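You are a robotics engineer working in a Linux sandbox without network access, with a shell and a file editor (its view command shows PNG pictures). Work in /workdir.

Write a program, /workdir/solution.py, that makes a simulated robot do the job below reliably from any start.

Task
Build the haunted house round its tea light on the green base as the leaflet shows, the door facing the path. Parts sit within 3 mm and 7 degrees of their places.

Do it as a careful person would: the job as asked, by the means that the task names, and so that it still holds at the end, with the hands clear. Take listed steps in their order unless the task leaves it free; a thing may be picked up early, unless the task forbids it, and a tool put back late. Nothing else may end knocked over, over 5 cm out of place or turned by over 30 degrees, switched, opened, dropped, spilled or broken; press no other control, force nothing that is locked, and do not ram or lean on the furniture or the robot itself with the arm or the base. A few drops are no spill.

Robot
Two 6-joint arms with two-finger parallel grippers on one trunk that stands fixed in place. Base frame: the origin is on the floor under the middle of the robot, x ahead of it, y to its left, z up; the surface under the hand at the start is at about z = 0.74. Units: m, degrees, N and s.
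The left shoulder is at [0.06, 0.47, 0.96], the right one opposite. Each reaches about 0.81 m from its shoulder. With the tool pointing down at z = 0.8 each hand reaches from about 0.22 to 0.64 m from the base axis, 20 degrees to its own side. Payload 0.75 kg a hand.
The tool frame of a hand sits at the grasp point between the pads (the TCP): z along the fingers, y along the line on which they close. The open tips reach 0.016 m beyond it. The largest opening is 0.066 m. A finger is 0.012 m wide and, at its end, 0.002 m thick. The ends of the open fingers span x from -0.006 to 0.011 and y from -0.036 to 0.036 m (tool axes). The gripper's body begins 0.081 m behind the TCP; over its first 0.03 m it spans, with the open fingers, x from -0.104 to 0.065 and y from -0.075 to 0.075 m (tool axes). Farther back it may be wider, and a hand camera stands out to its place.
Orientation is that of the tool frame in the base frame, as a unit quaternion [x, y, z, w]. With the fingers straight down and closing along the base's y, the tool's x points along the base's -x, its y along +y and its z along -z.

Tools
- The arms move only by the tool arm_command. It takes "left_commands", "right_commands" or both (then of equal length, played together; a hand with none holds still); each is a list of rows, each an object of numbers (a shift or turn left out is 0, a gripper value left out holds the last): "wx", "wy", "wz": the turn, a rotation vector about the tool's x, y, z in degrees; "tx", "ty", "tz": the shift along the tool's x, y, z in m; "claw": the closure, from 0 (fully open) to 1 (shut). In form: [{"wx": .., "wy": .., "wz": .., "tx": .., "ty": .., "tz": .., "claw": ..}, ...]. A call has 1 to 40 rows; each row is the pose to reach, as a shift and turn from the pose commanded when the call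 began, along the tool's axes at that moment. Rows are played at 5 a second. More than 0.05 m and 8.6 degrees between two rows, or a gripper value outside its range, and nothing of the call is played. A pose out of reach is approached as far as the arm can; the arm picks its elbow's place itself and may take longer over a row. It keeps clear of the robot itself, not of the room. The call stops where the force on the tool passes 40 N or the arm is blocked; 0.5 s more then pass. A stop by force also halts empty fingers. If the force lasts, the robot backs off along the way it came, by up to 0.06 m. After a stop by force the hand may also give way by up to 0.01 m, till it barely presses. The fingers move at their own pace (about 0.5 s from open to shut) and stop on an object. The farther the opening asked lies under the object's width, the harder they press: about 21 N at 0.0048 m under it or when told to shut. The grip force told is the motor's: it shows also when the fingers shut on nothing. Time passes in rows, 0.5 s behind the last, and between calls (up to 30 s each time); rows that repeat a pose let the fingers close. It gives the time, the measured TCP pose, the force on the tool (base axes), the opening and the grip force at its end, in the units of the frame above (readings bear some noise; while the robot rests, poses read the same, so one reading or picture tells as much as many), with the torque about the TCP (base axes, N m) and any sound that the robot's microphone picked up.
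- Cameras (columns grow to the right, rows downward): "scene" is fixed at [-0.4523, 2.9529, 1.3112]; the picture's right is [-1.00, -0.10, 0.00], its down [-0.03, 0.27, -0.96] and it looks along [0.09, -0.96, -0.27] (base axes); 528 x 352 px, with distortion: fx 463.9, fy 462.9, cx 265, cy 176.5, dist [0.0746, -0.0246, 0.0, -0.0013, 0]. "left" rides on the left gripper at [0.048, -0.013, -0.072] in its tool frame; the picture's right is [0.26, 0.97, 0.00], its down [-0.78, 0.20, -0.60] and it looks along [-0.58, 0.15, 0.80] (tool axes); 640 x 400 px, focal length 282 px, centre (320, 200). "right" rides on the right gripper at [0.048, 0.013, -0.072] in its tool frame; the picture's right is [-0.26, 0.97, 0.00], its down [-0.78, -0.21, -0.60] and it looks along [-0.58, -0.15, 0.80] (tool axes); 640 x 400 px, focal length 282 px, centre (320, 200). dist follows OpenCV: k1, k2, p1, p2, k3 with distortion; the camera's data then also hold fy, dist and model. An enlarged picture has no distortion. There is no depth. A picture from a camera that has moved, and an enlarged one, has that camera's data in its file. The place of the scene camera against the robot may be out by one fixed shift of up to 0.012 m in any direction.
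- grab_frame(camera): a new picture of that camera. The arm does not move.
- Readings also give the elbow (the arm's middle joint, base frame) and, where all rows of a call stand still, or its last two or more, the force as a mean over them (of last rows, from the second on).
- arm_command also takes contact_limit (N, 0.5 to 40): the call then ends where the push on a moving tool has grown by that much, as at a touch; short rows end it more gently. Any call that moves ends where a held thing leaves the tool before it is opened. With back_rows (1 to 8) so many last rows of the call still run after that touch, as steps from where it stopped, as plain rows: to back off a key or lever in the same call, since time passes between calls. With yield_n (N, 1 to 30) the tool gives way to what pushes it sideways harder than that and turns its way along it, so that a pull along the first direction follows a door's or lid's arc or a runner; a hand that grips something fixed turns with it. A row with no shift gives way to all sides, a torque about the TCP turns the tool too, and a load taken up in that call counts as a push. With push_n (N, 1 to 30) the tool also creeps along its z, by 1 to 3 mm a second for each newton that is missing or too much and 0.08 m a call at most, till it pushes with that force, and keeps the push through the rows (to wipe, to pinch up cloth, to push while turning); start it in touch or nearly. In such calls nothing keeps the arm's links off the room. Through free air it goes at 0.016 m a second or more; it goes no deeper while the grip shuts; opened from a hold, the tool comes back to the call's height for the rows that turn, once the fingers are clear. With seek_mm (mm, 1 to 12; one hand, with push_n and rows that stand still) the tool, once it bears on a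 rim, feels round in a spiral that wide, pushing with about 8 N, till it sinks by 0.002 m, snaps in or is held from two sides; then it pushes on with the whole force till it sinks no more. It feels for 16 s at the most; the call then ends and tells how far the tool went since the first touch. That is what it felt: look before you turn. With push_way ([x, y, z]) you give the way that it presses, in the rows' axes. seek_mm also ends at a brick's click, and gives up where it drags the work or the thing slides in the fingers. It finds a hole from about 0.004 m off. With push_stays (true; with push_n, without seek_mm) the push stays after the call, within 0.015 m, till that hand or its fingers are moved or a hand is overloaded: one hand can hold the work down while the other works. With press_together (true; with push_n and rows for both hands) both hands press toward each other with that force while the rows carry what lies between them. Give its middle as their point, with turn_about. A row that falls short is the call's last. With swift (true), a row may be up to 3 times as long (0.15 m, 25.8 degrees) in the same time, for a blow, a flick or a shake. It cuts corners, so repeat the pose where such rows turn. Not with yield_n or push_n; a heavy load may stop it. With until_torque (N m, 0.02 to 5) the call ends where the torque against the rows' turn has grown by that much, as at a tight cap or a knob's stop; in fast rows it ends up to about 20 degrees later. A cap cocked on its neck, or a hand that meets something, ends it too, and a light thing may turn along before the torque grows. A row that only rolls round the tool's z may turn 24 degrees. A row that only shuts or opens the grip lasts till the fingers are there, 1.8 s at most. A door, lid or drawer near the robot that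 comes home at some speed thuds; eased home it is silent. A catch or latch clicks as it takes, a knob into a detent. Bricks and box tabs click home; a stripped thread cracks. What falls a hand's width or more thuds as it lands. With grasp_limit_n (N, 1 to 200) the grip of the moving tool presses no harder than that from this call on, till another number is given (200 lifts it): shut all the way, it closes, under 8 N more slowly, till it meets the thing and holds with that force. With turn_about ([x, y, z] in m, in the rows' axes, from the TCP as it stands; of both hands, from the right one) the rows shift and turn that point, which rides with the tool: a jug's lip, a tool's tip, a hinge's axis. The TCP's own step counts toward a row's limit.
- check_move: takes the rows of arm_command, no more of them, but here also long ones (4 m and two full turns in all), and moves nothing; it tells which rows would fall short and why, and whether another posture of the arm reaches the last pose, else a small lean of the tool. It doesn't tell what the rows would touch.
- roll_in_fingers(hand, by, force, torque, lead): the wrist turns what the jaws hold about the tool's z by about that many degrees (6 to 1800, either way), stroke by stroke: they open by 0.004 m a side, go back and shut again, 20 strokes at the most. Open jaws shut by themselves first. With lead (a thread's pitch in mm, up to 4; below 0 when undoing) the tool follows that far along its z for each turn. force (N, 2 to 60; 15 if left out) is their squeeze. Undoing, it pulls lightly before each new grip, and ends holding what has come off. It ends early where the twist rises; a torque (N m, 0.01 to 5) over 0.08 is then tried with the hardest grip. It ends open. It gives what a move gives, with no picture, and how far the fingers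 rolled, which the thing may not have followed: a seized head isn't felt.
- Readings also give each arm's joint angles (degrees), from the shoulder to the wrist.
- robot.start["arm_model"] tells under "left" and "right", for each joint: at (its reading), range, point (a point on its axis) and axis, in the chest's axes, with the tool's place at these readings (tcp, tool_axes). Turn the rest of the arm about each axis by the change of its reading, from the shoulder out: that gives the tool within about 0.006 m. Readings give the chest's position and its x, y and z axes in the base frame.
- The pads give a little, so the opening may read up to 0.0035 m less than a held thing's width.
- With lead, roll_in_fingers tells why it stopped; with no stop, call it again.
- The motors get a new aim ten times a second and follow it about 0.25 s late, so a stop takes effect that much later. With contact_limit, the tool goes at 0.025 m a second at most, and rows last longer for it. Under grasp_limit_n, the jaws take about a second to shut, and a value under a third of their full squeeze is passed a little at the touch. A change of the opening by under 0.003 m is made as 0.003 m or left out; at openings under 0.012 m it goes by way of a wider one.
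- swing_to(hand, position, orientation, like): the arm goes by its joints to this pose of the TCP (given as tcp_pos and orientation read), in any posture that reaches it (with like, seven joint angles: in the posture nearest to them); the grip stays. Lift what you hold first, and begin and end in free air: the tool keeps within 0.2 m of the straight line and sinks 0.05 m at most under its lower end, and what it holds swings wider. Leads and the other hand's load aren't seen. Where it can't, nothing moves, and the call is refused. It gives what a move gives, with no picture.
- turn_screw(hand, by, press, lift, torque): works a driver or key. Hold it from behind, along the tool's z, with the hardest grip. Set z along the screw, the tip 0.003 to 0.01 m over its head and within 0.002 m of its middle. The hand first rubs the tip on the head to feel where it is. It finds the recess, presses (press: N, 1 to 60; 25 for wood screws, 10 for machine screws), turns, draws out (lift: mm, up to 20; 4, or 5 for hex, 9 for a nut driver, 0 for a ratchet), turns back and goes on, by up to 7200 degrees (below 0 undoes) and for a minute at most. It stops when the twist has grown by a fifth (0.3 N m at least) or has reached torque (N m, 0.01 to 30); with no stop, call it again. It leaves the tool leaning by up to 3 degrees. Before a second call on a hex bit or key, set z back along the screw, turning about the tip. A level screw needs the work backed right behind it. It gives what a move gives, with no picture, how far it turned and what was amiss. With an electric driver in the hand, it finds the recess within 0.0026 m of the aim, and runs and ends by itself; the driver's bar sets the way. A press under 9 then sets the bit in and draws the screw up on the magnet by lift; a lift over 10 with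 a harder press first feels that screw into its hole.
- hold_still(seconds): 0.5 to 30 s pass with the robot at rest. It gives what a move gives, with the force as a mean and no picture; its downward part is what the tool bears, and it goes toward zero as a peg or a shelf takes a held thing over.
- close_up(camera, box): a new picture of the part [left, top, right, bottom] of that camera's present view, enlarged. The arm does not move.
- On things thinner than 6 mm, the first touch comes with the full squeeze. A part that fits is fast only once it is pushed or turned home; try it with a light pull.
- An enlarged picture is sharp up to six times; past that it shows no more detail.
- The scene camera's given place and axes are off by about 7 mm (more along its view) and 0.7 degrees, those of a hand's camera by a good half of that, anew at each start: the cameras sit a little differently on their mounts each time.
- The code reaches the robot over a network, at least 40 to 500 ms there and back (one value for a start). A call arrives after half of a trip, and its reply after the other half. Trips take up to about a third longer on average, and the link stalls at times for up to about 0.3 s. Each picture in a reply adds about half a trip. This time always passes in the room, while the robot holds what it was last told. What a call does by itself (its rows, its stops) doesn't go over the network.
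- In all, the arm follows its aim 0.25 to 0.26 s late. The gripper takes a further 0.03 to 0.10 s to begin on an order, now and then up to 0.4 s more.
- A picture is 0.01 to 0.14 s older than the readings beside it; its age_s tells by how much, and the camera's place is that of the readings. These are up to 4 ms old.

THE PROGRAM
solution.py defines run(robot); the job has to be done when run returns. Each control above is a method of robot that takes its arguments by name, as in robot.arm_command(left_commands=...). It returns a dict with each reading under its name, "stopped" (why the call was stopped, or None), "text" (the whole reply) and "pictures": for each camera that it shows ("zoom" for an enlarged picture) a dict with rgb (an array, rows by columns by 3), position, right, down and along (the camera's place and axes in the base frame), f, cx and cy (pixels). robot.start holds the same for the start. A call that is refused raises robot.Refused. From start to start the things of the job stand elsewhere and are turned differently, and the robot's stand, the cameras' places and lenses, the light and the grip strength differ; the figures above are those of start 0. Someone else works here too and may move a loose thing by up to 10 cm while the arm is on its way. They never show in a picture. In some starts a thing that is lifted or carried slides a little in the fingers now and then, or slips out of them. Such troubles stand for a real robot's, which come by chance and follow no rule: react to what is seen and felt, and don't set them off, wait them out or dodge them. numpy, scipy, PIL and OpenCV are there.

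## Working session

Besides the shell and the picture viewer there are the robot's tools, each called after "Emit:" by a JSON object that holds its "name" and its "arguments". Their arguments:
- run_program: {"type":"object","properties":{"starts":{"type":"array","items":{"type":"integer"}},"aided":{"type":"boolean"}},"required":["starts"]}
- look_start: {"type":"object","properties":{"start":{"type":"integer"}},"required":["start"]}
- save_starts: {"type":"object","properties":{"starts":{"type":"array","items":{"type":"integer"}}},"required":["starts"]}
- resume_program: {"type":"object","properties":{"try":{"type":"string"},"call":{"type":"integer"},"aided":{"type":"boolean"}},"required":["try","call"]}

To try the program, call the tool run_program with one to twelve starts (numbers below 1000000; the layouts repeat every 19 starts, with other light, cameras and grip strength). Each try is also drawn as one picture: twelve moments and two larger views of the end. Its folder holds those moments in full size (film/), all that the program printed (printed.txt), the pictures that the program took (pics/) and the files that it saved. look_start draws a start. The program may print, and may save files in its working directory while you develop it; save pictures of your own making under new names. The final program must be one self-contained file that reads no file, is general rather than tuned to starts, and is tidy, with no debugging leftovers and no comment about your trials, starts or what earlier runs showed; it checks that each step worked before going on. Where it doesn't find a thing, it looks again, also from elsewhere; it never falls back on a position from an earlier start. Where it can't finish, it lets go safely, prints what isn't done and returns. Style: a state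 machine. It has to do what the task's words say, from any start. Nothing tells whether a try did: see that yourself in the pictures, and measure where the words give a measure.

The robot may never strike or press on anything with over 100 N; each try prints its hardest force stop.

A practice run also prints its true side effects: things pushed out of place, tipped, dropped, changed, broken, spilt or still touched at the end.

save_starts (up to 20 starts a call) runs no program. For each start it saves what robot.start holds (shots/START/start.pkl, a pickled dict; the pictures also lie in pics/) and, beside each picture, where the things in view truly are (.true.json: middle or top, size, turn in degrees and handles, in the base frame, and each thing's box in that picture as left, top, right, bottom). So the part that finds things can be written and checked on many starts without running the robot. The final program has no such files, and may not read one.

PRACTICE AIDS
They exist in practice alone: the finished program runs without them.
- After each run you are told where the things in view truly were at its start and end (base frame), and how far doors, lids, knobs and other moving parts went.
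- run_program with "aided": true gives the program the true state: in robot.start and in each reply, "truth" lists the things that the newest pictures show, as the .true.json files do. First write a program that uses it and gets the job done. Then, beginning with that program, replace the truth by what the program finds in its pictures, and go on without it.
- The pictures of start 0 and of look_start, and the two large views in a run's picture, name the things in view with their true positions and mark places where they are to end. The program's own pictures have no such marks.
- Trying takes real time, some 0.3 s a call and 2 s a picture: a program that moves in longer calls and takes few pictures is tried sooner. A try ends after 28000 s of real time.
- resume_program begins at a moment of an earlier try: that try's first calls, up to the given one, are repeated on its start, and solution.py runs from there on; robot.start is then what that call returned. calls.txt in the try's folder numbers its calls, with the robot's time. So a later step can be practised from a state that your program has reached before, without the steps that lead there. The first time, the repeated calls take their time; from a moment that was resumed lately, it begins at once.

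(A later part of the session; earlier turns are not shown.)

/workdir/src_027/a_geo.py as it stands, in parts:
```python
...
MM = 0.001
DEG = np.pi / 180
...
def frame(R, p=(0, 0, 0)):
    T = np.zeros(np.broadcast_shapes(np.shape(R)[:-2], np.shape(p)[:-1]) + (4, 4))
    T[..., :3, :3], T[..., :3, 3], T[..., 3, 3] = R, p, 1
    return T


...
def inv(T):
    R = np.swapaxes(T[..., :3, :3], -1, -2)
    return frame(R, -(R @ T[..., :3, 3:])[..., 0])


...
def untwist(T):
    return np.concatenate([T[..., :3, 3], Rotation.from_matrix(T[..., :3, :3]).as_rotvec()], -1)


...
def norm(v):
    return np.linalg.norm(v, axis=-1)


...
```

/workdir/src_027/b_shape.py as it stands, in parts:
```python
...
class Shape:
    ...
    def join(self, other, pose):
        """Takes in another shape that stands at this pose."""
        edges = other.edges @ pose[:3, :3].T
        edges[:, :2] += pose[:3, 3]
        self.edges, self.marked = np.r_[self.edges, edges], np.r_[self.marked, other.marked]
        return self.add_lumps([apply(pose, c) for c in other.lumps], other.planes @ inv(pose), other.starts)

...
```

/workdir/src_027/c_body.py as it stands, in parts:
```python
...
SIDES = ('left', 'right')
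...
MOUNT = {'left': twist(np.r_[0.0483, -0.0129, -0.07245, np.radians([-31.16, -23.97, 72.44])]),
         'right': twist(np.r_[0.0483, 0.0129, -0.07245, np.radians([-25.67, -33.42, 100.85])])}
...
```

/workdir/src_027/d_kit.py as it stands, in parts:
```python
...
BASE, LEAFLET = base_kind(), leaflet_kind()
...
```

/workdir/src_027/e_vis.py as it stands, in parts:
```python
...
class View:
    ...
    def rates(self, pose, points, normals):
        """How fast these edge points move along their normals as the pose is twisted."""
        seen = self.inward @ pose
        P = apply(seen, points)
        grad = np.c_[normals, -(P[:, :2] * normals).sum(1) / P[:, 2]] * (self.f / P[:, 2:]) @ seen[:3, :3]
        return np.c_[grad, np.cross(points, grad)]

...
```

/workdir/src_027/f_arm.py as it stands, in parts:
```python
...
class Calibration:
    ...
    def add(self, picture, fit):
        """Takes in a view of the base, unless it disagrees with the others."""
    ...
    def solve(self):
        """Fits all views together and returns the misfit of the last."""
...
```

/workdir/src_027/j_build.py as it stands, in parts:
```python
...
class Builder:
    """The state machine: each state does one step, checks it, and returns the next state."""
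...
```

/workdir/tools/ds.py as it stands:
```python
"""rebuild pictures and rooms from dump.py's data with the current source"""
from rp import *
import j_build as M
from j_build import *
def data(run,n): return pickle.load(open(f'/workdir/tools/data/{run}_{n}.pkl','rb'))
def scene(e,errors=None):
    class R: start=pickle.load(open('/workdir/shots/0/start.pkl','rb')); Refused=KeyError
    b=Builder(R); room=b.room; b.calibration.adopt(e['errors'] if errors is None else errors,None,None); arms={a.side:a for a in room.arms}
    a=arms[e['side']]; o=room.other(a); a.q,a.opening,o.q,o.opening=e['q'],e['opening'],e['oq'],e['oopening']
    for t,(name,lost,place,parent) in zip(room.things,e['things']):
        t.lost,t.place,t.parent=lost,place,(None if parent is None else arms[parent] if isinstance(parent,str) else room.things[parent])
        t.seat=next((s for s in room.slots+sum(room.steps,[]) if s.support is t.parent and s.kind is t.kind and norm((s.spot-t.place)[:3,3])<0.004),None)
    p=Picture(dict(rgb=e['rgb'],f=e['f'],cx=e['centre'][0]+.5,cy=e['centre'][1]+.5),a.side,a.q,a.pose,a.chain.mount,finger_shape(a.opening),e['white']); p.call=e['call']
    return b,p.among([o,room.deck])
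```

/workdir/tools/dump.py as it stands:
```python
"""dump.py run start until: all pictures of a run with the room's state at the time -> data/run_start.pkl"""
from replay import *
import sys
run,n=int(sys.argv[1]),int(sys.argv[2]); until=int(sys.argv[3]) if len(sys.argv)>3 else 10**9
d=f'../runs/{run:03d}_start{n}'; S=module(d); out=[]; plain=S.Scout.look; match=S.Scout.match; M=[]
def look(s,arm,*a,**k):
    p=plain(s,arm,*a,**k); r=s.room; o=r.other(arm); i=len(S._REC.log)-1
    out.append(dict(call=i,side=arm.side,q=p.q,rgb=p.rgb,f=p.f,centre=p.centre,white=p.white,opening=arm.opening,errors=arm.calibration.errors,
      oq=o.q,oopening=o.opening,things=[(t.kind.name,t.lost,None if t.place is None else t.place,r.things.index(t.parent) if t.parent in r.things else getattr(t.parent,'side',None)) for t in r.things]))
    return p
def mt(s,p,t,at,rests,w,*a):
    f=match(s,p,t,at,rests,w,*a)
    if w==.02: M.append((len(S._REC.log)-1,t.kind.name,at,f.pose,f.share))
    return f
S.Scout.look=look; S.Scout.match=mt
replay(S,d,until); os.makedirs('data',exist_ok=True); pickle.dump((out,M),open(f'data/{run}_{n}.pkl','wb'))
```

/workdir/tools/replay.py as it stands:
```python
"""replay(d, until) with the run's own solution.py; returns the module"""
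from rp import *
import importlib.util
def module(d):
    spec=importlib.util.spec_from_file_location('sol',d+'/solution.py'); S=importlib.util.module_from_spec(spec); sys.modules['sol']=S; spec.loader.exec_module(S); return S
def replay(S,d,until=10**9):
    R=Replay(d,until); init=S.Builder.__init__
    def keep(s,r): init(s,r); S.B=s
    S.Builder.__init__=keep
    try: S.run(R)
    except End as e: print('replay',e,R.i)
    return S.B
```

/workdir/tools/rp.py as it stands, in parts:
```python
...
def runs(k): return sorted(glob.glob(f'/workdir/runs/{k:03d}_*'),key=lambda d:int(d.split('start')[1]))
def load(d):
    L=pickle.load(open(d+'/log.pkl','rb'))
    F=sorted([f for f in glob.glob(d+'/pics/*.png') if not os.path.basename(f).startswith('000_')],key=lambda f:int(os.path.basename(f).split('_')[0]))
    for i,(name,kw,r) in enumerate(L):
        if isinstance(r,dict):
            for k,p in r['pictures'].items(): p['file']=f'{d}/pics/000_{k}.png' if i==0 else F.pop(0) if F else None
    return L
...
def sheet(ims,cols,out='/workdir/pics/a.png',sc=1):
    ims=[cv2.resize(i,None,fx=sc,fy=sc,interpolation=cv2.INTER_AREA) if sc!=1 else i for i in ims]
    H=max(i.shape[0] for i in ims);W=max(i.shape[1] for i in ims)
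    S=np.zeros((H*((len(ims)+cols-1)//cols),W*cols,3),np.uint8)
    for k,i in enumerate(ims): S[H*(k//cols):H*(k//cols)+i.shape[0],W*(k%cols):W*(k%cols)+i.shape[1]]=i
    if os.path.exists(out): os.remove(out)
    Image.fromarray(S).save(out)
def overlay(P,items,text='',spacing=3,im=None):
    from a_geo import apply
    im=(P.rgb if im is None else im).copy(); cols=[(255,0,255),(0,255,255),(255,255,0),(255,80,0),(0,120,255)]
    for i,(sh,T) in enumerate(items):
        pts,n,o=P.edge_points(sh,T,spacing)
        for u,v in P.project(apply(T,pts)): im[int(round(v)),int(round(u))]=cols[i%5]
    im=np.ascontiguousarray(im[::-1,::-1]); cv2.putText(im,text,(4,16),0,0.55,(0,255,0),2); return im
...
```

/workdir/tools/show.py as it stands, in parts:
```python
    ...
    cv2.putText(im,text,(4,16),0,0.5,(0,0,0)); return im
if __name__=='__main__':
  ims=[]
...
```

```bash
cd /workdir; grep -n "" runs/027_start104/trace.txt | cut -d: -f2- | cut -c1-260 | sed -n 1,130p | grep -v "cand\|match"
```

```text
   0 == survey t=0 cpu=1
  22 == find_base t=36 cpu=1
  22 == calibrate t=36 cpu=4
  22    study left True
  22    study left False
  22    study left True
  22    study left True
  22    study left True
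  22    study right True
  22    study right False
  22    study right False
  22    study right True
  22    study right False
  24    study left True
  26    study left True
  28    study left True
  30    study left True
  32    study left True
  35    study right True
  38    study right True
  40    study right True
  42    study right True
  44    study right True
  45 == search t=112 cpu=10
  47    fit wall holder: s0.96 n618 d[-0.6 -0.5 0.0][0.1 -0.0 0.2]
  47    fit wall holder: s0.87 n627 d[0.6 0.4 -0.0][-0.1 0.0 0.2]
  49    fit wall holder: s0.95 n1103 d[-0.7 -0.5 0.0][0.1 0.0 0.2]
  49    fit wall holder: s0.86 n1109 d[0.7 0.4 -0.0][-0.1 -0.0 0.2]
  51    confirm tea light True [215.4 389.1 739.3] 1 l0
  53    confirm chimney True [312.2 -69.2 740.9] 14 l0
  54    confirm chimney True [446.9 28.6 740.7] 37 l0
  54 == choose t=168 cpu=60
  54 == approach t=168 cpu=68 chimney right cost 0.00 tilt 0 w 15+11 at [312.2 -69.2 740.9] 14 to [465.0 -235.0 740.0]
  54    no way right [33 -44 119 -5 93 12] [57 39 88 -1 54 46]
  59    fit chimney: s0.91 n85 d[-1.7 0.2 -1.4][-0.3 0.1 -0.0]
  59    refit chimney True [310.5 -69.5 739.5] 13.9 lean 0.4
  59 == grasp t=198 cpu=68
  63    homed [0.42 0.56 0.53] in 0
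  66    homed [0.31 0.21 0.30] in 3
  67 == carry t=211 cpu=68 width 13.9
  70 == aim t=219 cpu=69 width 13.9
  72    fit chimney: s0.52 n102 d[0.7 -1.5 -0.3][-1.1 0.2 -0.3]
  72    slid s0.85 n106 d[-3.6 -1.5 0.3][-1.2 8.9 -0.1]
  72    fit chimney: s0.53 n101 d[0.0 -0.1 -0.2][-0.0 0.2 -0.5]
  75    fit chimney: s0.67 n108 d[0.9 -0.0 0.2][0.1 -0.3 -0.2]
  75    slid s0.67 n109 d[0.9 -0.0 0.2][0.1 -0.3 -0.2]
  75    fit chimney: s0.57 n108 d[0.1 -0.0 -0.4][0.0 0.3 -0.2]
  78    fit chimney: s0.62 n94 d[0.3 -0.3 -0.0][-0.0 0.0 -0.3]
  78    slid s0.91 n89 d[-3.8 -0.3 0.0][-0.0 8.9 -0.2]
  78    fit chimney: s0.61 n94 d[-0.0 -0.0 -0.2][-0.1 0.2 0.1]
  79 == insert t=238 cpu=72
  86    lower e0 left -0.7 n6 [-1.1 -0.1 6.4]0.7 [0.7 1.0 3.2]0.3 [0.6 1.0 1.1]1.2 [0.0 0.6 1.2]-0.2 [-0.1 0.6 1.1]1.0 [0.6 0.8 -0.7]-0.2
  86 == release t=246 cpu=73
  89 == check t=250 cpu=73
  90    fit chimney: s0.95 n81 d[-0.6 0.9 -1.4][-0.2 0.2 0.6]
  90    refit chimney True [464.2 -234.3 738.6] 14.6 lean 0.3
  90 == choose t=250 cpu=73
  90 == approach t=250 cpu=73 base left cost 0.00 tilt 0 w 55+5 at [308.1 63.3 740.0] -8 to [320.0 0.0 740.0]
  93    fit base: s0.99 n366 d[-0.3 -0.1 0.2][-0.1 -0.0 -0.0]
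  93    refit base True [307.8 63.2 740.2] -8.2 lean 0.1
  93 == grasp t=260 cpu=74
  96    homed [0.50 0.30 0.38] in 0
  98    homed [0.51 -0.28 0.56] in 2
  99 == drag t=269 cpu=74 width 54.8
 101 == release t=273 cpu=74
 104 == check t=277 cpu=74
 105    fit base: s0.99 n357 d[0.1 0.1 0.4][-0.0 -0.0 -0.1]
 105    refit base True [321.3 0.9 740.4] -7.6 lean 0.0
 105 == choose t=277 cpu=74
 105 == approach t=277 cpu=74 tea light left cost 0.68 tilt 40 w 37+11 at [215.4 389.1 739.3] 1 to [324.0 20.7 754.4]
 107    fit tea light: s0.93 n81 d[-0.3 0.0 -0.3][0.2 -0.1 -0.0]
 107    refit tea light True [215.1 389.1 739.0] 0.7 lean 0.4
 107 == grasp t=283 cpu=75
 110    homed [0.47 -0.63 0.84] in 0
 113    homed [-0.60 -0.50 0.44] in 3
 114 == carry t=294 cpu=75 width 35.0
 116 == aim t=303 cpu=76 width 35.0
 118    fit tea light: s0.92 n116 d[0.2 -0.0 1.4][-1.1 0.4 0.2]
 118    fit base: s0.99 n629 d[-0.3 0.1 0.1][-0.0 0.0 0.0]
 118 == insert t=303 cpu=76
 127    lower e4 left 0.7 n8 [1.3 -0.0 6.5]0.9 [0.9 0.4 3.7]1.7 [0.5 0.1 2.2]0.7 [0.0 0.4 1.0]0.6 [-0.1 0.7 -0.0]1.7 [0.7 -0.0 -0.7]1.0 [0.4 -0.2 -2.2]0.4 [0.3 0.1 -3.3]2.8
 127 == release t=314 cpu=76
 130 == check t=318 cpu=76
 132    fit base: s0.97 n659 d[0.1 0.2 0.3][-0.1 -0.0 0.0]
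 132    fit base: s0.97 n661 d[-0.0 -0.0 0.3][-0.1 -0.0 0.0]
 132    fit tea light: s0.94 n108 d[0.1 0.1 0.4][0.2 0.3 0.5]
 132    gauge 11
 132 == choose t=318 cpu=76
 132 == approach t=318 cpu=77 post right cost 0.04 tilt 20 w 16+11 at [352.8 -126.8 743.6] -73 to [364.2 52.0 744.3]
 135    fit post holder: s0.85 n634 d[-0.7 -1.9 -1.7][-0.2 0.3 -0.1]
 135    refit post holder True [314.0 -206.7 738.1] -73.5 lean 0.3
 135 == grasp t=330 cpu=78
 138    homed [0.29 0.80 0.03] in 0
 141    homed [0.19 0.28 -1.12] in 3
 142 == carry t=340 cpu=78 width 15.2
 144 == aim t=350 cpu=78 width 15.2
 146    fit post: s0.37 n236 d[-0.1 -1.4 0.5][0.2 0.4 -4.7]
 146    fit base: s0.95 n411 d[-1.7 -1.6 -0.8][-0.3 -0.0 -0.1]
 146    slid s0.79 n221 d[-0.6 -0.9 0.3][-0.9 -1.5 -0.2]
 146    fit post: s0.58 n245 d[-0.4 0.4 -0.8][-0.7 0.2 2.8]
 146    fit base: s0.95 n412 d[-1.5 -1.3 -1.4][-0.2 -0.0 -0.1]
 149    fit post: s0.57 n201 d[-0.4 0.6 -0.6][-0.0 0.1 0.1]
 149    fit base: s0.97 n466 d[0.4 0.4 -1.8][-0.1 0.1 0.1]
 149    slid s0.61 n199 d[-0.3 -1.2 1.5][-0.3 0.3 -0.2]
 149    fit post: s0.60 n200 d[-0.1 0.3 -0.6][-0.2 0.2 0.3]
 149    fit base: s0.97 n469 d[0.4 0.2 -1.4][-0.1 0.2 0.2]
 153    fit post: s0.58 n251 d[-0.2 -0.4 1.9][1.7 -0.2 -1.2]
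 153    fit base: s0.97 n579 d[-0.9 -0.4 -0.3][-0.1 -0.0 -0.2]
 153    slid s0.61 n278 d[0.3 -1.6 -0.2][1.9 -0.1 -0.5]
 153    fit post: s0.56 n267 d[-0.1 -1.8 0.3][-0.1 -0.2 0.2]
 153    fit base: s0.98 n584 d[0.0 0.4 -1.6][-0.1 0.1 -0.0]
 154 == insert t=376 cpu=88
 165    lower e10 left 10.5 n10 [-0.8 -0.3 3.5]0.1 [-0.7 0.1 3.5]0.8 [0.1 1.0 0.5]3.8 [0.4 1.5 0.5]1.8 [-0.0 1.1 0.3]2.3 [-0.2 0.7 0.4]1.7 [-1.1 -0.5 0.6]2.8 [-1.1 -0.7 0.5]3.1 [-0.5 0.2 0.5]4.1 [-0.0 0.7 0.5]6.0
```

```bash
cd /workdir/tools; export OMP_NUM_THREADS=1; sed -n 131,175p ../runs/027_start104/trace.txt | cut -c1-200; timeout 550 python3 dump.py 27 104 200; cat pic.py; python3 pic.py 27 104:71,72,145,146,148,149
```

```text
 166 SETBACK the post did not go in
 166 == carry t=390 cpu=88 width 15.2
 168 == aim t=394 cpu=88 width 15.2
 170    fit post: s0.74 n170 d[-0.2 -3.5 0.6][-0.8 0.4 -0.3]
 170    fit base: s0.97 n368 d[-0.1 -0.3 -1.5][-0.1 0.2 -0.0]
 170    slid s0.75 n166 d[-0.0 -2.5 2.0][-0.6 0.4 -0.3]
 170    fit post: s0.75 n165 d[-0.0 -0.7 0.4][-0.1 -0.0 0.1]
 170    fit base: s0.98 n364 d[-0.1 -0.2 -1.5][-0.1 0.2 -0.0]
 170 == insert t=394 cpu=92
 179    lower e10 left 12.7 n8 [0.6 -1.0 5.7]1.4 [0.2 0.7 2.8]0.1 [0.1 0.7 2.9]1.9 [1.0 1.3 2.9]2.2 [1.0 1.5 2.7]2.7 [1.0 1.7 2.7]2.3 [0.5 0.8 2.7]4.3 [0.4 0.7 2.7]5.5
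 180 SETBACK the post did not go in
 180 == carry t=410 cpu=92 width 15.2
 181 == aim t=412 cpu=92 width 15.2
 183    fit post: s0.78 n167 d[-0.3 -0.1 0.5][-0.1 0.2 0.3]
 183    fit base: s0.98 n365 d[-0.1 -0.2 -1.2][-0.2 0.3 0.0]
 183 == insert t=412 cpu=92
 190    lower e10 left 13.1 n6 [0.1 -0.2 5.7]-0.3 [-0.4 -0.6 3.1]1.1 [-0.4 -0.3 3.2]2.4 [0.9 1.7 3.1]3.8 [1.1 2.2 3.1]4.1 [0.4 1.2 3.1]5.2
 191 SETBACK the post did not go in
 191 == carry t=423 cpu=92 width 15.2
 192 == aim t=424 cpu=93 width 15.2
 194    fit post: s0.75 n167 d[0.1 -0.2 0.5][0.0 0.1 -0.1]
 194    fit base: s0.98 n364 d[0.0 -0.2 -0.9][-0.3 0.3 0.0]
 194 == insert t=424 cpu=93
 205    lower e10 left 13.4 n10 [-0.5 -0.7 4.6]0.3 [0.5 1.2 3.8]1.3 [0.4 1.2 3.6]1.8 [-0.2 0.2 3.5]2.7 [-0.5 -0.1 3.5]1.5 [0.1 1.5 3.1]11.1 [0.2 1.5 3.3]7.1 [-0.1 0.8 3.2]5.8 [-0.5 0.2 3.2]6.9 [-0.5 0
 206 SETBACK the post did not go in
 206 == carry t=439 cpu=93 width 15.2
 208 == aim t=442 cpu=93 width 15.2
 210    fit post: s0.76 n168 d[-0.1 0.4 -0.1][0.1 0.1 -0.2]
 210    fit base: s0.98 n358 d[0.2 0.3 -1.0][-0.3 0.3 0.0]
 210 == insert t=442 cpu=93
 217    lower e10 left 13.0 n6 [0.3 -2.5 5.8]0.9 [0.9 0.1 3.2]1.3 [1.3 1.3 3.0]1.9 [0.9 1.0 3.1]3.3 [0.3 0.4 3.2]2.5 [0.1 0.5 3.0]8.3
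 218 SETBACK the post did not go in
 218 == carry t=453 cpu=93 width 15.2
 219 == aim t=455 cpu=93 width 15.2
 221    fit post: s0.77 n170 d[0.2 -0.1 0.0][0.0 0.1 -0.1]
 221    fit base: s0.98 n368 d[0.0 -0.2 -1.0][-0.3 0.3 -0.0]
 221 == insert t=455 cpu=93
 228    lower e10 left 13.2 n6 [0.0 -1.2 7.0]1.4 [0.3 -0.1 3.3]-0.3 [1.0 0.7 3.3]1.7 [1.2 1.0 3.4]2.3 [2.0 2.3 3.3]6.5 [2.5 3.1 3.2]9.2
 229 SETBACK the post did not go in
 229 == carry t=466 cpu=93 width 15.2
 230 == aim t=467 cpu=94 width 15.2
 232    fit post: s0.76 n172 d[-0.5 0.3 -0.2][-0.0 0.2 -0.0]
 232    fit base: s0.97 n368 d[-0.1 0.1 -1.2][-0.4 0.3 0.0]
 232 == insert t=467 cpu=94
 239    lower e10 left 13.3 n6 [-0.5 -0.4 4.4]1.5 [-0.3 0.1 3.5]1.1 [0.2 0.9 3.4]1.4 [0.8 2.1 3.3]3.1 [0.9 2.4 3.4]10.9 [0.9 2.4 3.3]9.2
Setback: the post did not go in
Setback: the post did not go in
Setback: the post did not go in
replay end 201
"""pic.py run start:call,call ... -> pics/a.png"""
from rp import *
ims=[]
for a in sys.argv[2:]:
    n,calls=a.split(':'); L=load(f'../runs/{int(sys.argv[1]):03d}_start{n}')
    for c in map(int,calls.split(',')):
        while not L[c][2]['pictures'] or L[c][0] not in ('grab_frame','close_up'): c-=1
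        p=list(withrgb(L[c][2])['pictures'].values())[0]; im=np.ascontiguousarray(p['rgb'][::-1,::-1]); cv2.putText(im,f'{n} {c}',(4,16),0,0.55,(0,255,0),2); ims.append(im)
sheet(ims,3,sc=0.8)
```

View /workdir/pics/a.png

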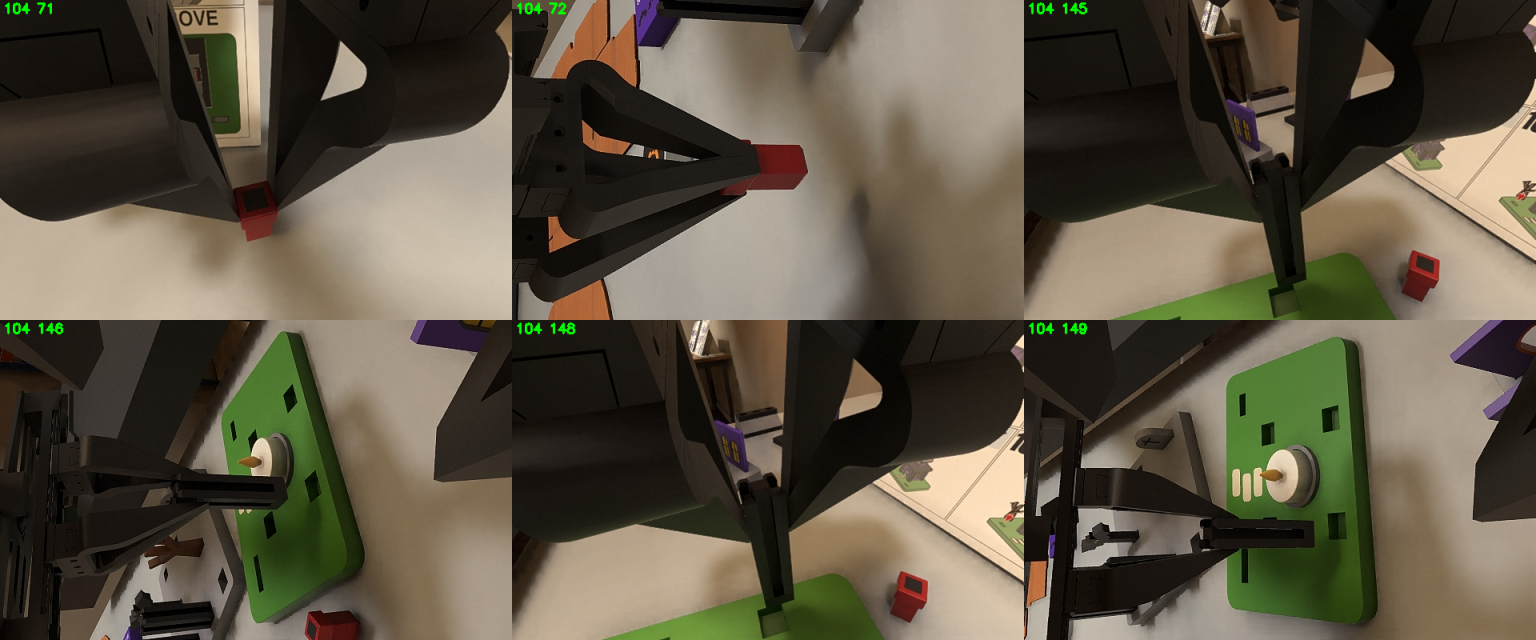

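```bash
cd /workdir/tools; export OMP_NUM_THREADS=1; cat > calres.py <<'E'
"""calres.py run start: calibration residuals"""
from replay import *
import sys
def calof(run,n):
    d=f'../runs/{run:03d}_start{n}'; S=module(d)
    until=int([l for l in open(d+'/trace.txt') if '== search' in l][0].split()[0])
    S.Builder.search=lambda s:None
    return S,replay(S,d,until)
if __name__=='__main__':
  for n in map(int,sys.argv[2:]):
    S,B=calof(int(sys.argv[1]),n); c=B.calibration; MM,DEG=S.MM,S.DEG
    for side in S.SIDES:
        e=c.errors[c.OWN[side]]; sd=np.sqrt(np.diag(c.cov))[c.OWN[side]]; k=np.r_[[1/DEG]*6,[1e3]*3,[1/DEG]*3,[1e3]*3,[1/DEG]*3]
        print(n,side,e*k); print('    sd',sd*k)
    for side,q,seen,cov in c.views:
        pose,J,used=c.rates(side,q,seen); e=S.untwist(S.inv(c.base)@pose)
        print(side,(q/DEG).round(),e[:3]*1000,e[3:]/DEG,'chi %.1f'%(e@np.linalg.inv(cov)@e))
E
python3 calres.py 27 104 2>&1 | tail -30
cat > t35.py <<'E'
from ds import *
D,_=data(27,104); ims=[]
for c in (169,170,182,183):
    e=next(e for e in D if e['call']==c); b,p=scene(e); room=b.room
    t=[t for t in room.things if t.parent in room.arms][0]
    ims.append(overlay(p,[(t.shape,t.pose),(room.base.shape,room.base.pose)],str(c)))
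sheet(ims[2:],2,sc=1.4)
E
python3 t35.py
```

```text
104 left [ 0.1   0.    0.12  1.08  0.36  2.36  1.31  1.76 -3.75  0.29 -0.03  0.03  0.65 -0.79  0.43 -0.01  0.02  0.04]
    sd [0.37 0.07 0.07 0.02 0.04 0.4  0.23 0.2  0.4  0.03 0.04 0.4  2.84 2.14 0.49 0.04 0.05 0.34]
104 right [ 0.22  0.56 -0.49  0.52 -0.91 -3.09 -5.57 -3.17 -4.5   0.15 -0.38 -0.04 -0.55  0.52 -0.44  0.26  0.25  0.1 ]
    sd [0.37 0.09 0.06 0.03 0.04 0.4  0.25 0.2  0.39 0.05 0.04 0.4  2.84 2.14 0.56 0.06 0.06 0.34]
left [-68.   5.  76.   9.  91. -34.] [-0.27  0.18  0.84] [0.23 0.27 0.03] chi 0.7
left [ -8.   0.  88. -21.  83.  85.] [0.27 0.78 0.59] [ 0.12 -0.09  0.1 ] chi 0.5
left [ -9. -19. 105.  10.  94.  97.] [0.43 0.34 0.74] [ 0.05  0.06 -0.08] chi 1.1
left [-31. -42. 117.   5.  92.  -7.] [ 0.06 -0.19  0.21] [ 0.03 -0.08 -0.  ] chi 0.5
right [68.  5. 77. -9. 90. 34.] [ 0.71 -0.32 -0.67] [-0.46 -0.23  0.06] chi 8.7
right [  9. -19. 105. -10.  94. -97.] [ 1.89 -1.64  2.28] [-0.28  0.05  0.07] chi 7.1
left [-97. -44. 135.  40.  74.  49.] [ 0.2   0.09 -0.24] [-0.02 -0.03  0.02] chi 0.5
left [ -2.  -4. 132. -53.  76.  36.] [-0.13  0.13  0.13] [ 0.02 -0.    0.03] chi 0.6
left [ -76.   32.   74.   16.   80. -100.] [-0.03 -0.02 -0.01] [-0.    0.04 -0.02] chi 0.4
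left [  12.  -11.  129.  -57.   73. -128.] [0.14 0.18 0.33] [ 0.01 -0.01  0.  ] chi 1.0
left [   2.   19.   91.  -52.   87. -128.] [-0.39 -0.42 -0.76] [-0.06  0.01 -0.01] chi 4.6
right [ 24.  32.  79.  55.  72. 138.] [-0.41  0.74 -1.09] [ 0.2   0.06 -0.03] chi 12.0
right [ 86. -12. 141. -79.  38. -10.] [-0.06 -0.42  0.43] [ 0.01 -0.06 -0.14] chi 8.8
right [ 17.  -1. 116.  53.  80. -21.] [ 0.08  0.63 -0.3 ] [ 0.07 -0.05 -0.06] chi 3.8
right [ 83.  50.  45. -32.  94. -33.] [-0.12 -0.44  0.15] [-0.22  0.16 -0.06] chi 7.3
right [ 80.  29.  55. -10.  82. 113.] [0.19 0.29 0.28] [-0.01 -0.09  0.12] chi 5.2
```

View /workdir/pics/a.png

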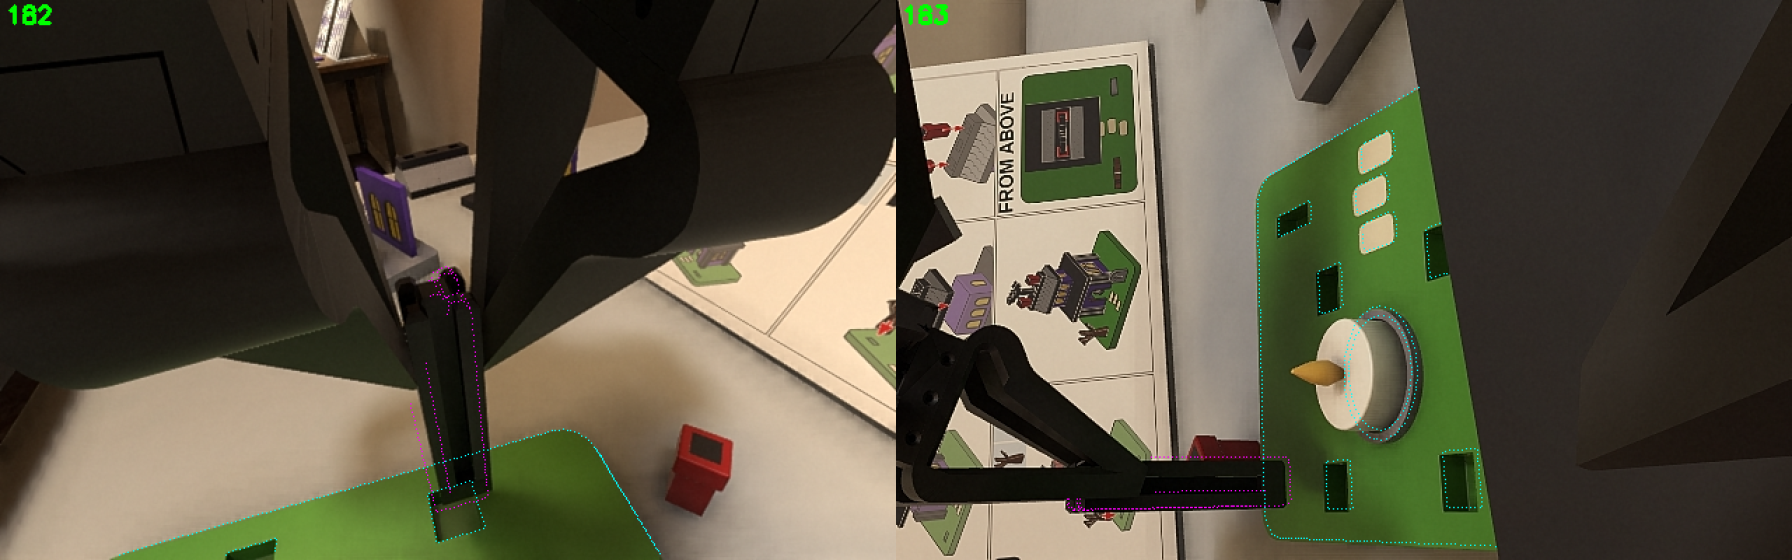

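```bash
cd /workdir/tools; export OMP_NUM_THREADS=1; cat > t36.py <<'E'
from calres import *
S,B=calof(27,104); c=B.calibration; DEG=S.DEG
V=list(c.views); k=np.r_[[1/DEG]*6,[1e3]*3,[1/DEG]*3,[1e3]*3,[1/DEG]*3]
def chis():
    out=[]
    for side,q,seen,cov in V:
        pose,J,used=c.rates(side,q,seen); e=S.untwist(S.inv(c.base)@pose); out.append(e@np.linalg.inv(cov)@e)
    return np.array(out)
for i,v in enumerate(V):
    if v[0]=='right':
        c.views=V[:i]+V[i+1:]; c.solve(); c.solve(); x=chis(); print(i,x[[4,5,11,12,13,14,15]].round(1),(c.errors[18:]*k)[:12].round(1))
E
python3 t36.py; cat > t35.py <<'E'
from ds import *
D,_=data(27,104); ims=[]
print([(e['call'],e['side']) for e in D][:24])
er=D[24]['errors']
for e in D[:20]:
    if e['side']=='right' and e['call']>30:
        b,p=scene(e,er); base=D[21]['things'][0][2]
        ims.append(overlay(p,[(BASE.shape,base)],str(e['call'])))
sheet(ims,3,sc=.9)
E
python3 t35.py
```

```text
4 [12.2  7.  12.2  7.8  4.2  6.6  4.9] [ 0.2  0.6 -0.5  0.5 -0.9 -3.1 -5.5 -3.1 -4.5  0.2 -0.4 -0. ]
5 [ 9.1 26.1  8.5  9.5  3.   4.3  5.1] [ 0.3  0.6 -0.5  0.5 -0.9 -2.9 -5.6 -3.3 -4.7  0.1 -0.4 -0. ]
11 [ 9.1  3.9 19.7  7.2  6.2  5.7  5.3] [ 0.2  0.6 -0.5  0.5 -0.9 -3.1 -5.6 -3.1 -4.3  0.2 -0.4 -0. ]
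12 [ 7.   7.5 10.3 24.3  3.3  8.   4.7] [ 0.2  0.5 -0.4  0.6 -0.9 -3.1 -5.8 -3.1 -4.7  0.1 -0.4 -0. ]
13 [10.3  5.8 13.5  7.1 15.9  6.4  4.2] [ 0.2  0.4 -0.4  0.5 -0.9 -3.1 -5.5 -2.9 -4.1  0.2 -0.4 -0. ]
14 [ 7.6  4.1  9.6 10.2  3.8 27.   5.8] [ 0.2  0.5 -0.5  0.5 -0.9 -3.2 -5.3 -3.3 -3.9  0.1 -0.4 -0. ]
15 [ 8.2  6.3 12.   8.2  3.3  8.1  9.6] [ 0.2  0.6 -0.5  0.5 -0.9 -3.1 -5.6 -3.2 -4.5  0.1 -0.4 -0. ]
[(4, 'left'), (6, 'left'), (8, 'left'), (10, 'left'), (12, 'left'), (14, 'right'), (16, 'right'), (18, 'right'), (20, 'right'), (22, 'right'), (24, 'left'), (26, 'left'), (28, 'left'), (30, 'left'), (32, 'left'), (35, 'right'), (38, 'right'), (40, 'right'), (42, 'right'), (44, 'right'), (47, 'left'), (49, 'left'), (51, 'left'), (53, 'left')]
```

View /workdir/pics/a.png

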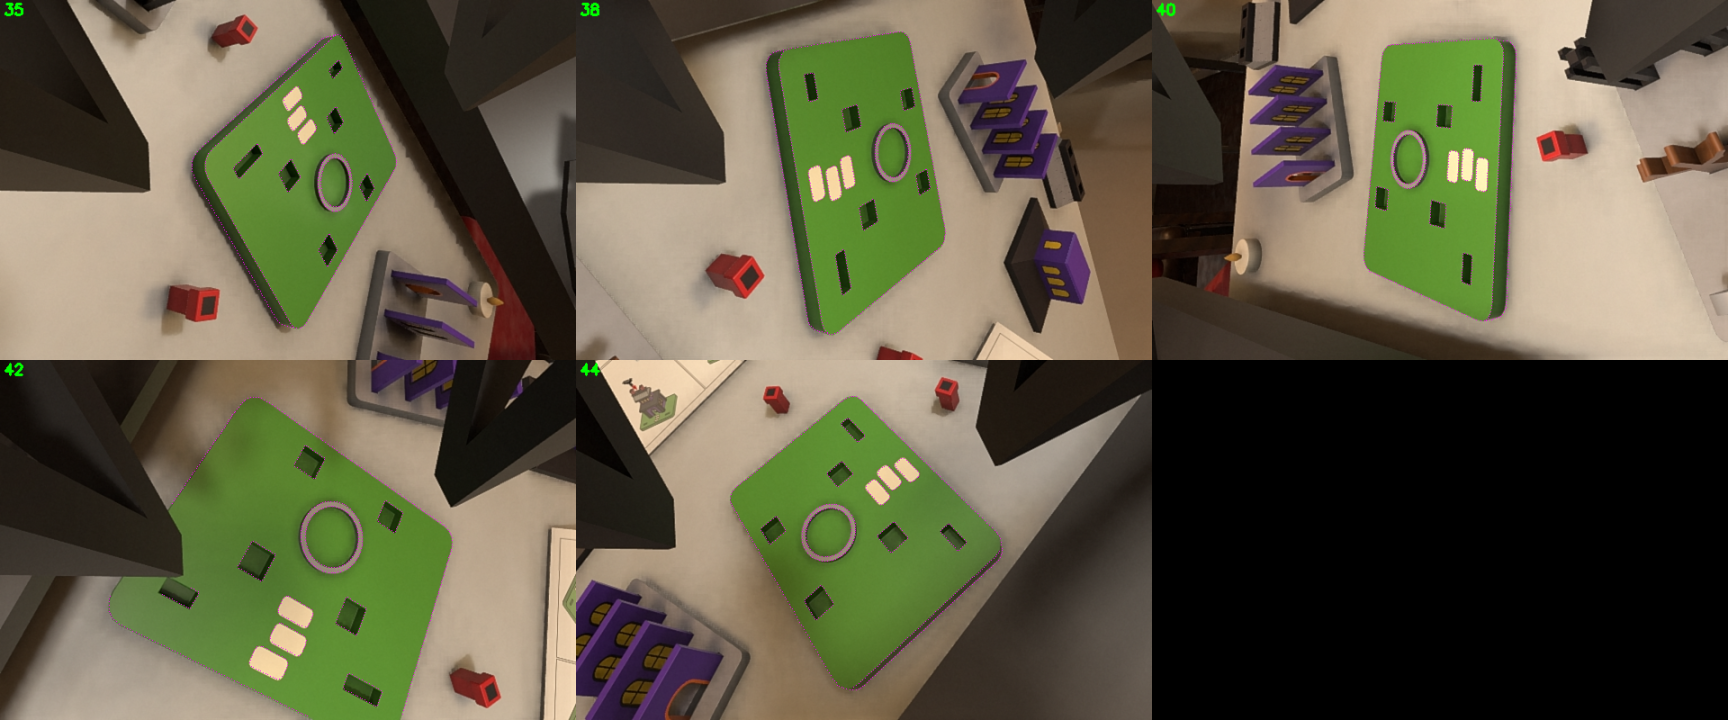

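```bash
cd /workdir/tools; export OMP_NUM_THREADS=1; grep -n "def sharpen" -A14 ../src/c_body.py; grep -n "MOUNT\|FOCAL" ../src/*.py | head; cat > t37.py <<'E'
from rp import *
from j_build import *
for n in (104,107):
  L=load(f'../runs/027_start{n}'); last={}; out={'left':[],'right':[]}
  for i,(name,kw,r) in enumerate(L[:200]):
    if isinstance(r,str): continue
    for s in SIDES:
        if s+'_tcp_pos' in r: last[s]=frame(Rotation.from_quat(r[s+'_orientation']).as_matrix(),r[s+'_tcp_pos'])
    for k,p in r['pictures'].items():
        s=kw.get('camera',k) if k=='zoom' else k
        if s not in SIDES or (i and name not in('grab_frame','close_up')): continue
        u,_,vt=np.linalg.svd(np.c_[p['right'],p['down'],p['along']]); C=frame(u@vt,p['position']); N=last[s]@MOUNT[s]
        out[s].append(f"{i} {k} {(C-N)[:3,3]*1000} {Rotation.from_matrix(C[:3,:3]@N[:3,:3].T).as_rotvec()/DEG} f {p['f']:.1f} {p['cx']:.1f} {p['cy']:.1f} {[x for x in p if x not in ('position','right','down','along','f','cx','cy','file','age_s')]} {kw.get('box','')}")
  for s in SIDES: print(n,s); print('\n'.join(out[s][:3]+out[s][6:11]))
E
python3 t37.py
```

```text
67:    def sharpen(self, q, T):
68-        """The joint angles that agree best with their readings q and with the tool frame read, T."""
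69-        tool, points, axes = self.links(q)
70-        J, doubt = motion(tool, points, axes), spread(0.13, 0.055)
71-        return q + J.T @ np.linalg.solve(J @ J.T + doubt / (0.03 * DEG) ** 2, untwist(inv(tool) @ T))
72-
73-    def body(self, q, balls):
74-        """Where a hand's balls and those of its forearm are in these postures, and their radii."""
75-        tool, points, axes = self.links(q)
76-        back = np.arange(1, 5)[:, None] * 0.06
77-        fore = points[..., None, 3, :] - back * axes[..., None, 3, :]
78-        return np.concatenate([apply(tool, balls[:, :3]), fore], -2), np.r_[balls[:, 3], [0.045] * len(back)]
79-
80-    def looking(self, eye, point, roll=0.0):
81-        """The postures in which the camera at `eye` has the point in the part of its view that
../src/c_body.py:9:MOUNT = {'left': twist(np.r_[0.0483, -0.0129, -0.07245, np.radians([-31.16, -23.97, 72.44])]),
../src/c_body.py:11:FOCAL = 282.0
../src/c_body.py:36:        self.mount = twist(errors[6:12]) @ MOUNT[side]
../src/e_vis.py:18:        self.f, self.centre, self.size = FOCAL, np.array([319.5, 199.5]), np.array([640, 400])
104 left
0 left [ 0.82 -0.13 -0.17] [-0.16 -0.15 -0.02] f 281.8 320.0 200.0 [] 
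4 left [ 1.46 -0.24  0.01] [ 0.01 -0.1   0.07] f 281.8 320.0 200.0 [] 
6 left [ 1.3  -0.35 -0.42] [-0.1   0.02 -0.03] f 281.8 320.0 200.0 [] 
24 zoom [ 1.14 -0.56 -0.1 ] [ 0.07 -0.12 -0.  ] f 611.4 342.8 395.3 [] [162, 18, 457, 202]
26 zoom [ 1.3  -0.16 -0.4 ] [-0.05 -0.01  0.06] f 530.5 304.9 371.3 [] [158, 3, 498, 215]
28 zoom [ 1.26 -0.56 -0.09] [ 0.04 -0.04  0.02] f 507.8 317.3 360.4 [] [144, 0, 499, 222]
30 zoom [ 1.01 -0.49 -0.04] [ 0.03 -0.12  0.03] f 665.6 328.3 406.6 [] [181, 28, 452, 197]
32 zoom [ 1.21 -0.53 -0.22] [-0.04 -0.02  0.02] f 612.7 332.0 402.2 [] [168, 15, 461, 199]
104 right
0 right [-3.55 -0.18 -0.83] [-0.06 -0.    0.05] f 281.8 320.0 200.0 [] 
14 right [-2.35 -2.3  -1.71] [0.02 0.01 0.15] f 281.8 320.0 200.0 [] 
16 right [-0.53 -1.34 -2.62] [-0.07 -0.02  0.13] f 281.8 320.0 200.0 [] 
35 zoom [3.18 2.93 0.72] [-0.01 -0.11  0.03] f 516.8 291.6 366.8 [] [161, 0, 510, 218]
38 zoom [ 5.09 -1.72  1.1 ] [-0.09 -0.09  0.07] f 542.0 283.5 384.6 [] [173, 0, 505, 208]
40 zoom [-3.55  0.11  0.8 ] [ 0.03 -0.02  0.01] f 636.9 338.1 418.1 [] [171, 15, 453, 192]
42 zoom [ 2.51 -4.95  1.01] [-0.07 -0.01  0.09] f 441.0 281.7 313.0 [] [140, 0, 549, 255]
44 zoom [-1.22  2.15 -0.74] [-0.02  0.02  0.07] f 526.8 344.3 373.8 [] [136, 0, 478, 214]
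107 left
0 left [ 0.49 -0.93  0.02] [-0.    0.13  0.03] f 281.8 320.0 200.0 [] 
4 left [ 0.34 -1.06  0.03] [-0.03 -0.   -0.02] f 281.8 320.0 200.0 [] 
6 left [ 0.64 -0.63 -0.29] [-0.1   0.03 -0.02] f 281.8 320.0 200.0 [] 
24 zoom [ 0.18 -0.94 -0.14] [-0.06  0.   -0.07] f 609.3 337.3 393.5 [] [164, 18, 460, 203]
26 zoom [ 0.45 -0.94 -0.12] [-0.06  0.06 -0.04] f 465.8 322.5 330.6 [] [125, 0, 512, 242]
28 zoom [ 0.04 -0.96 -0.24] [-0.09 -0.03 -0.01] f 641.9 309.8 406.1 [] [184, 22, 465, 197]
30 zoom [ 0.41 -0.89 -0.16] [-0.05  0.01 -0.05] f 772.1 340.5 411.0 [] [196, 50, 429, 196]
32 zoom [ 0.23 -1.33 -0.01] [-0.06  0.02  0.01] f 670.5 328.3 404.6 [] [182, 30, 451, 198]
107 right
0 right [-0.45 -0.74  1.84] [-0.07  0.02 -0.02] f 281.8 320.0 200.0 [] 
14 right [-0.25 -1.23  1.41] [-0.02  0.15  0.07] f 281.8 320.0 200.0 [] 
16 right [-0.19 -0.94  1.5 ] [-0.1   0.06 -0.01] f 281.8 320.0 200.0 [] 
35 zoom [-0.1  -0.82  1.51] [-0.15  0.03  0.06] f 593.3 291.6 402.1 [] [182, 9, 485, 199]
37 zoom [-0.14 -0.79  1.33] [-0.05  0.08  0.02] f 575.1 345.5 359.2 [] [151, 24, 464, 220]
40 zoom [-0.34 -0.9   1.35] [-0.02 -0.   -0.04] f 624.1 349.9 390.4 [] [162, 24, 451, 204]
42 zoom [-0.33 -0.82  1.46] [-0.06  0.06 -0.08] f 641.9 300.6 403.8 [] [188, 23, 469, 198]
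44 zoom [-0.19 -1.09  1.69] [0.02 0.04 0.11] f 445.3 330.3 316.0 [] [111, 0, 516, 253]
```

```bash
cd /workdir/tools; export OMP_NUM_THREADS=1; cat > t37.py <<'E'
from rp import *
from j_build import *
for d in sum([runs(k) for k in (24,25,26,27)],[]):
  if not os.path.exists(d+'/log.pkl'): continue
  L=pickle.load(open(d+'/log.pkl','rb')); last={}; out={'left':[],'right':[]}; fresh={}; fs=set()
  for i,(name,kw,r) in enumerate(L):
    if isinstance(r,str): continue
    for s in SIDES:
        if s+'_tcp_pos' in r: last[s]=frame(Rotation.from_quat(r[s+'_orientation']).as_matrix(),r[s+'_tcp_pos'])
    for k,p in r['pictures'].items():
        s=kw.get('camera',k) if k=='zoom' else k
        if s not in SIDES or (i and name not in('grab_frame','close_up')): continue
        if k!='zoom': fs.add((round(p['f'],1),p['cx'],p['cy'],'dist' in p))
        u,_,vt=np.linalg.svd(np.c_[p['right'],p['down'],p['along']]); C=frame(u@vt,p['position']); N=last[s]@MOUNT[s]
        out[s].append((last[s][:3,:3],(C-N)[:3,3]*1000,Rotation.from_matrix(C[:3,:3]@N[:3,:3].T).as_rotvec()/DEG))
  line=d[-11:]
  for s in SIDES:
    A=np.vstack([np.c_[R,np.eye(3)] for R,_,_ in out[s]]); 
    y=np.concatenate([o[1] for o in out[s]]); x=np.linalg.lstsq(A,y)[0]; y2=np.concatenate([o[2] for o in out[s]]); x2=np.linalg.lstsq(A,y2)[0]
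    line+=f' | t{norm(x[:3]):.1f} w{norm(x[3:]):.1f} r{np.std(A@x-y):.2f} a{norm(x2[:3]):.2f} {norm(x2[3:]):.2f} r{np.std(A@x2-y2):.2f}'
    if norm(x[:3])>1: line+=str(x.round(1))
  print(line,fs if fs!={(281.8,320,200,False)} else '')
E
python3 t37.py
```

```text
024_start38 | t0.1 w1.0 r0.19 a0.04 0.07 r0.04 | t0.2 w1.7 r0.21 a0.04 0.12 r0.06 
024_start39 | t0.1 w0.8 r0.19 a0.03 0.15 r0.05 | t0.1 w1.5 r0.18 a0.06 0.14 r0.06 
024_start40 | t0.2 w1.1 r0.24 a0.03 0.12 r0.07 | t0.2 w1.5 r0.23 a0.11 0.16 r0.06 
024_start41 | t0.1 w0.9 r0.18 a0.02 0.07 r0.05 | t0.1 w1.4 r0.20 a0.06 0.08 r0.05 
024_start42 | t0.1 w0.8 r0.24 a0.04 0.11 r0.06 | t3.1 w1.7 r0.22 a0.08 0.10 r0.06[-1.7 -0.5  2.6 -0.7  0.4  1.5] 
024_start43 | t0.2 w0.7 r0.17 a0.01 0.15 r0.05 | t0.0 w1.4 r0.19 a0.05 0.16 r0.05 
024_start44 | t0.1 w1.1 r0.19 a0.01 0.09 r0.05 | t0.1 w1.8 r0.17 a0.08 0.10 r0.04 
024_start45 | t0.2 w1.2 r0.25 a0.02 0.07 r0.06 | t0.3 w2.1 r0.19 a0.06 0.11 r0.06 
024_start46 | t0.1 w0.9 r0.23 a0.02 0.04 r0.05 | t0.1 w1.7 r0.25 a0.15 0.10 r0.06 
024_start47 | t0.1 w1.2 r0.24 a0.01 0.12 r0.05 | t0.5 w2.4 r0.24 a0.04 0.15 r0.05 
024_start48 | t0.1 w1.0 r0.18 a0.01 0.07 r0.05 | t0.1 w1.6 r0.19 a0.07 0.07 r0.06 
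024_start49 | t0.1 w1.1 r0.23 a0.05 0.06 r0.07 | t0.1 w2.0 r0.20 a0.11 0.09 r0.05 
025_start57 | t0.1 w1.0 r0.30 a0.03 0.08 r0.06 | t0.2 w2.0 r0.28 a0.10 0.08 r0.05 
025_start58 | t0.1 w1.0 r0.18 a0.03 0.10 r0.05 | t0.2 w1.7 r0.22 a0.09 0.12 r0.04 
025_start59 | t0.2 w1.1 r0.19 a0.03 0.20 r0.04 | t0.2 w1.9 r0.19 a0.12 0.15 r0.04 
025_start60 | t0.7 w1.2 r0.16 a0.03 0.14 r0.05 | t0.1 w2.0 r0.15 a0.07 0.14 r0.04 
025_start62 | t0.2 w1.2 r0.20 a0.02 0.04 r0.05 | t0.1 w2.2 r0.17 a0.08 0.05 r0.05 
025_start63 | t0.1 w1.2 r0.16 a0.03 0.05 r0.04 | t0.1 w2.0 r0.16 a0.08 0.06 r0.05 
025_start64 | t0.1 w1.0 r0.48 a0.01 0.10 r0.07 | t0.1 w1.6 r0.18 a0.10 0.11 r0.05 
025_start65 | t0.1 w1.0 r0.21 a0.01 0.06 r0.05 | t0.1 w1.6 r0.21 a0.06 0.04 r0.05 
025_start66 | t0.1 w1.1 r0.19 a0.01 0.09 r0.05 | t0.1 w2.0 r0.20 a0.07 0.08 r0.05 
025_start67 | t0.1 w0.9 r0.15 a0.01 0.03 r0.04 | t0.2 w1.6 r0.19 a0.09 0.02 r0.05 
026_start69 | t0.1 w1.0 r0.23 a0.01 0.03 r0.05 | t0.1 w1.8 r0.20 a0.07 0.04 r0.05 
026_start70 | t0.1 w0.9 r0.19 a0.01 0.07 r0.05 | t0.1 w1.5 r0.23 a0.08 0.07 r0.05 
026_start71 | t0.1 w0.8 r0.19 a0.00 0.13 r0.05 | t0.1 w1.4 r0.18 a0.07 0.13 r0.05 
026_start72 | t0.2 w0.8 r0.29 a0.02 0.09 r0.06 | t0.1 w1.3 r0.25 a0.09 0.07 r0.06 
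026_start73 | t0.1 w1.0 r0.18 a0.01 0.03 r0.05 | t0.2 w1.8 r0.19 a0.10 0.05 r0.05 
026_start74 | t0.1 w1.1 r0.20 a0.02 0.13 r0.04 | t0.1 w2.0 r0.25 a0.08 0.11 r0.06 
026_start75 | t0.1 w0.9 r0.19 a0.01 0.04 r0.05 | t0.1 w1.6 r0.18 a0.07 0.05 r0.05 
026_start76 | t0.1 w1.0 r0.17 a0.03 0.10 r0.05 | t0.2 w1.5 r0.25 a0.07 0.10 r0.05 
026_start77 | t0.1 w1.1 r0.20 a0.01 0.10 r0.05 | t0.1 w1.9 r0.26 a0.08 0.11 r0.06 
026_start78 | t0.1 w0.8 r0.25 a0.04 0.07 r0.06 | t0.1 w1.4 r0.20 a0.06 0.05 r0.05 
026_start80 | t0.1 w1.2 r0.21 a0.02 0.09 r0.05 | t0.1 w2.1 r0.21 a0.06 0.10 r0.05 
026_start87 | t0.1 w1.0 r0.16 a0.02 0.08 r0.05 | t0.7 w1.7 r0.20 a0.07 0.08 r0.05 
27_start100 | t0.1 w0.8 r0.16 a0.02 0.03 r0.05 | t0.1 w1.3 r0.22 a0.07 0.03 r0.05 
27_start101 | t0.1 w0.9 r0.29 a0.01 0.09 r0.06 | t0.2 w1.6 r0.18 a0.10 0.10 r0.06 
27_start102 | t0.6 w1.2 r0.19 a0.02 0.07 r0.05 | t0.1 w2.1 r0.15 a0.06 0.09 r0.04 
27_start103 | t0.2 w0.8 r0.29 a0.01 0.12 r0.06 | t0.2 w1.3 r0.19 a0.07 0.11 r0.06 
27_start104 | t0.1 w1.2 r0.18 a0.04 0.08 r0.05 | t4.7 w2.3 r0.17 a0.08 0.06 r0.05[ 3.7  0.9  2.9  0.6 -1.   1.9] 
27_start105 | t0.1 w0.9 r0.25 a0.05 0.08 r0.06 | t0.1 w1.6 r0.19 a0.08 0.11 r0.05 
27_start106 | t0.2 w0.9 r0.19 a0.02 0.17 r0.06 | t0.1 w1.6 r0.18 a0.10 0.16 r0.04 
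27_start107 | t0.1 w1.0 r0.18 a0.01 0.08 r0.04 | t0.1 w1.7 r0.16 a0.08 0.09 r0.04 
27_start108 | t0.1 w0.7 r0.16 a0.02 0.03 r0.05 | t0.1 w1.3 r0.18 a0.10 0.02 r0.05 
27_start109 | t0.1 w1.0 r0.23 a0.04 0.07 r0.06 | t0.1 w1.7 r0.20 a0.06 0.07 r0.05 
27_start110 | t0.2 w1.2 r0.27 a0.02 0.08 r0.06 | t0.2 w2.0 r0.15 a0.07 0.11 r0.05 
27_start111 | t0.1 w1.0 r0.18 a0.01 0.17 r0.05 | t0.1 w1.7 r0.18 a0.08 0.17 r0.05 
```

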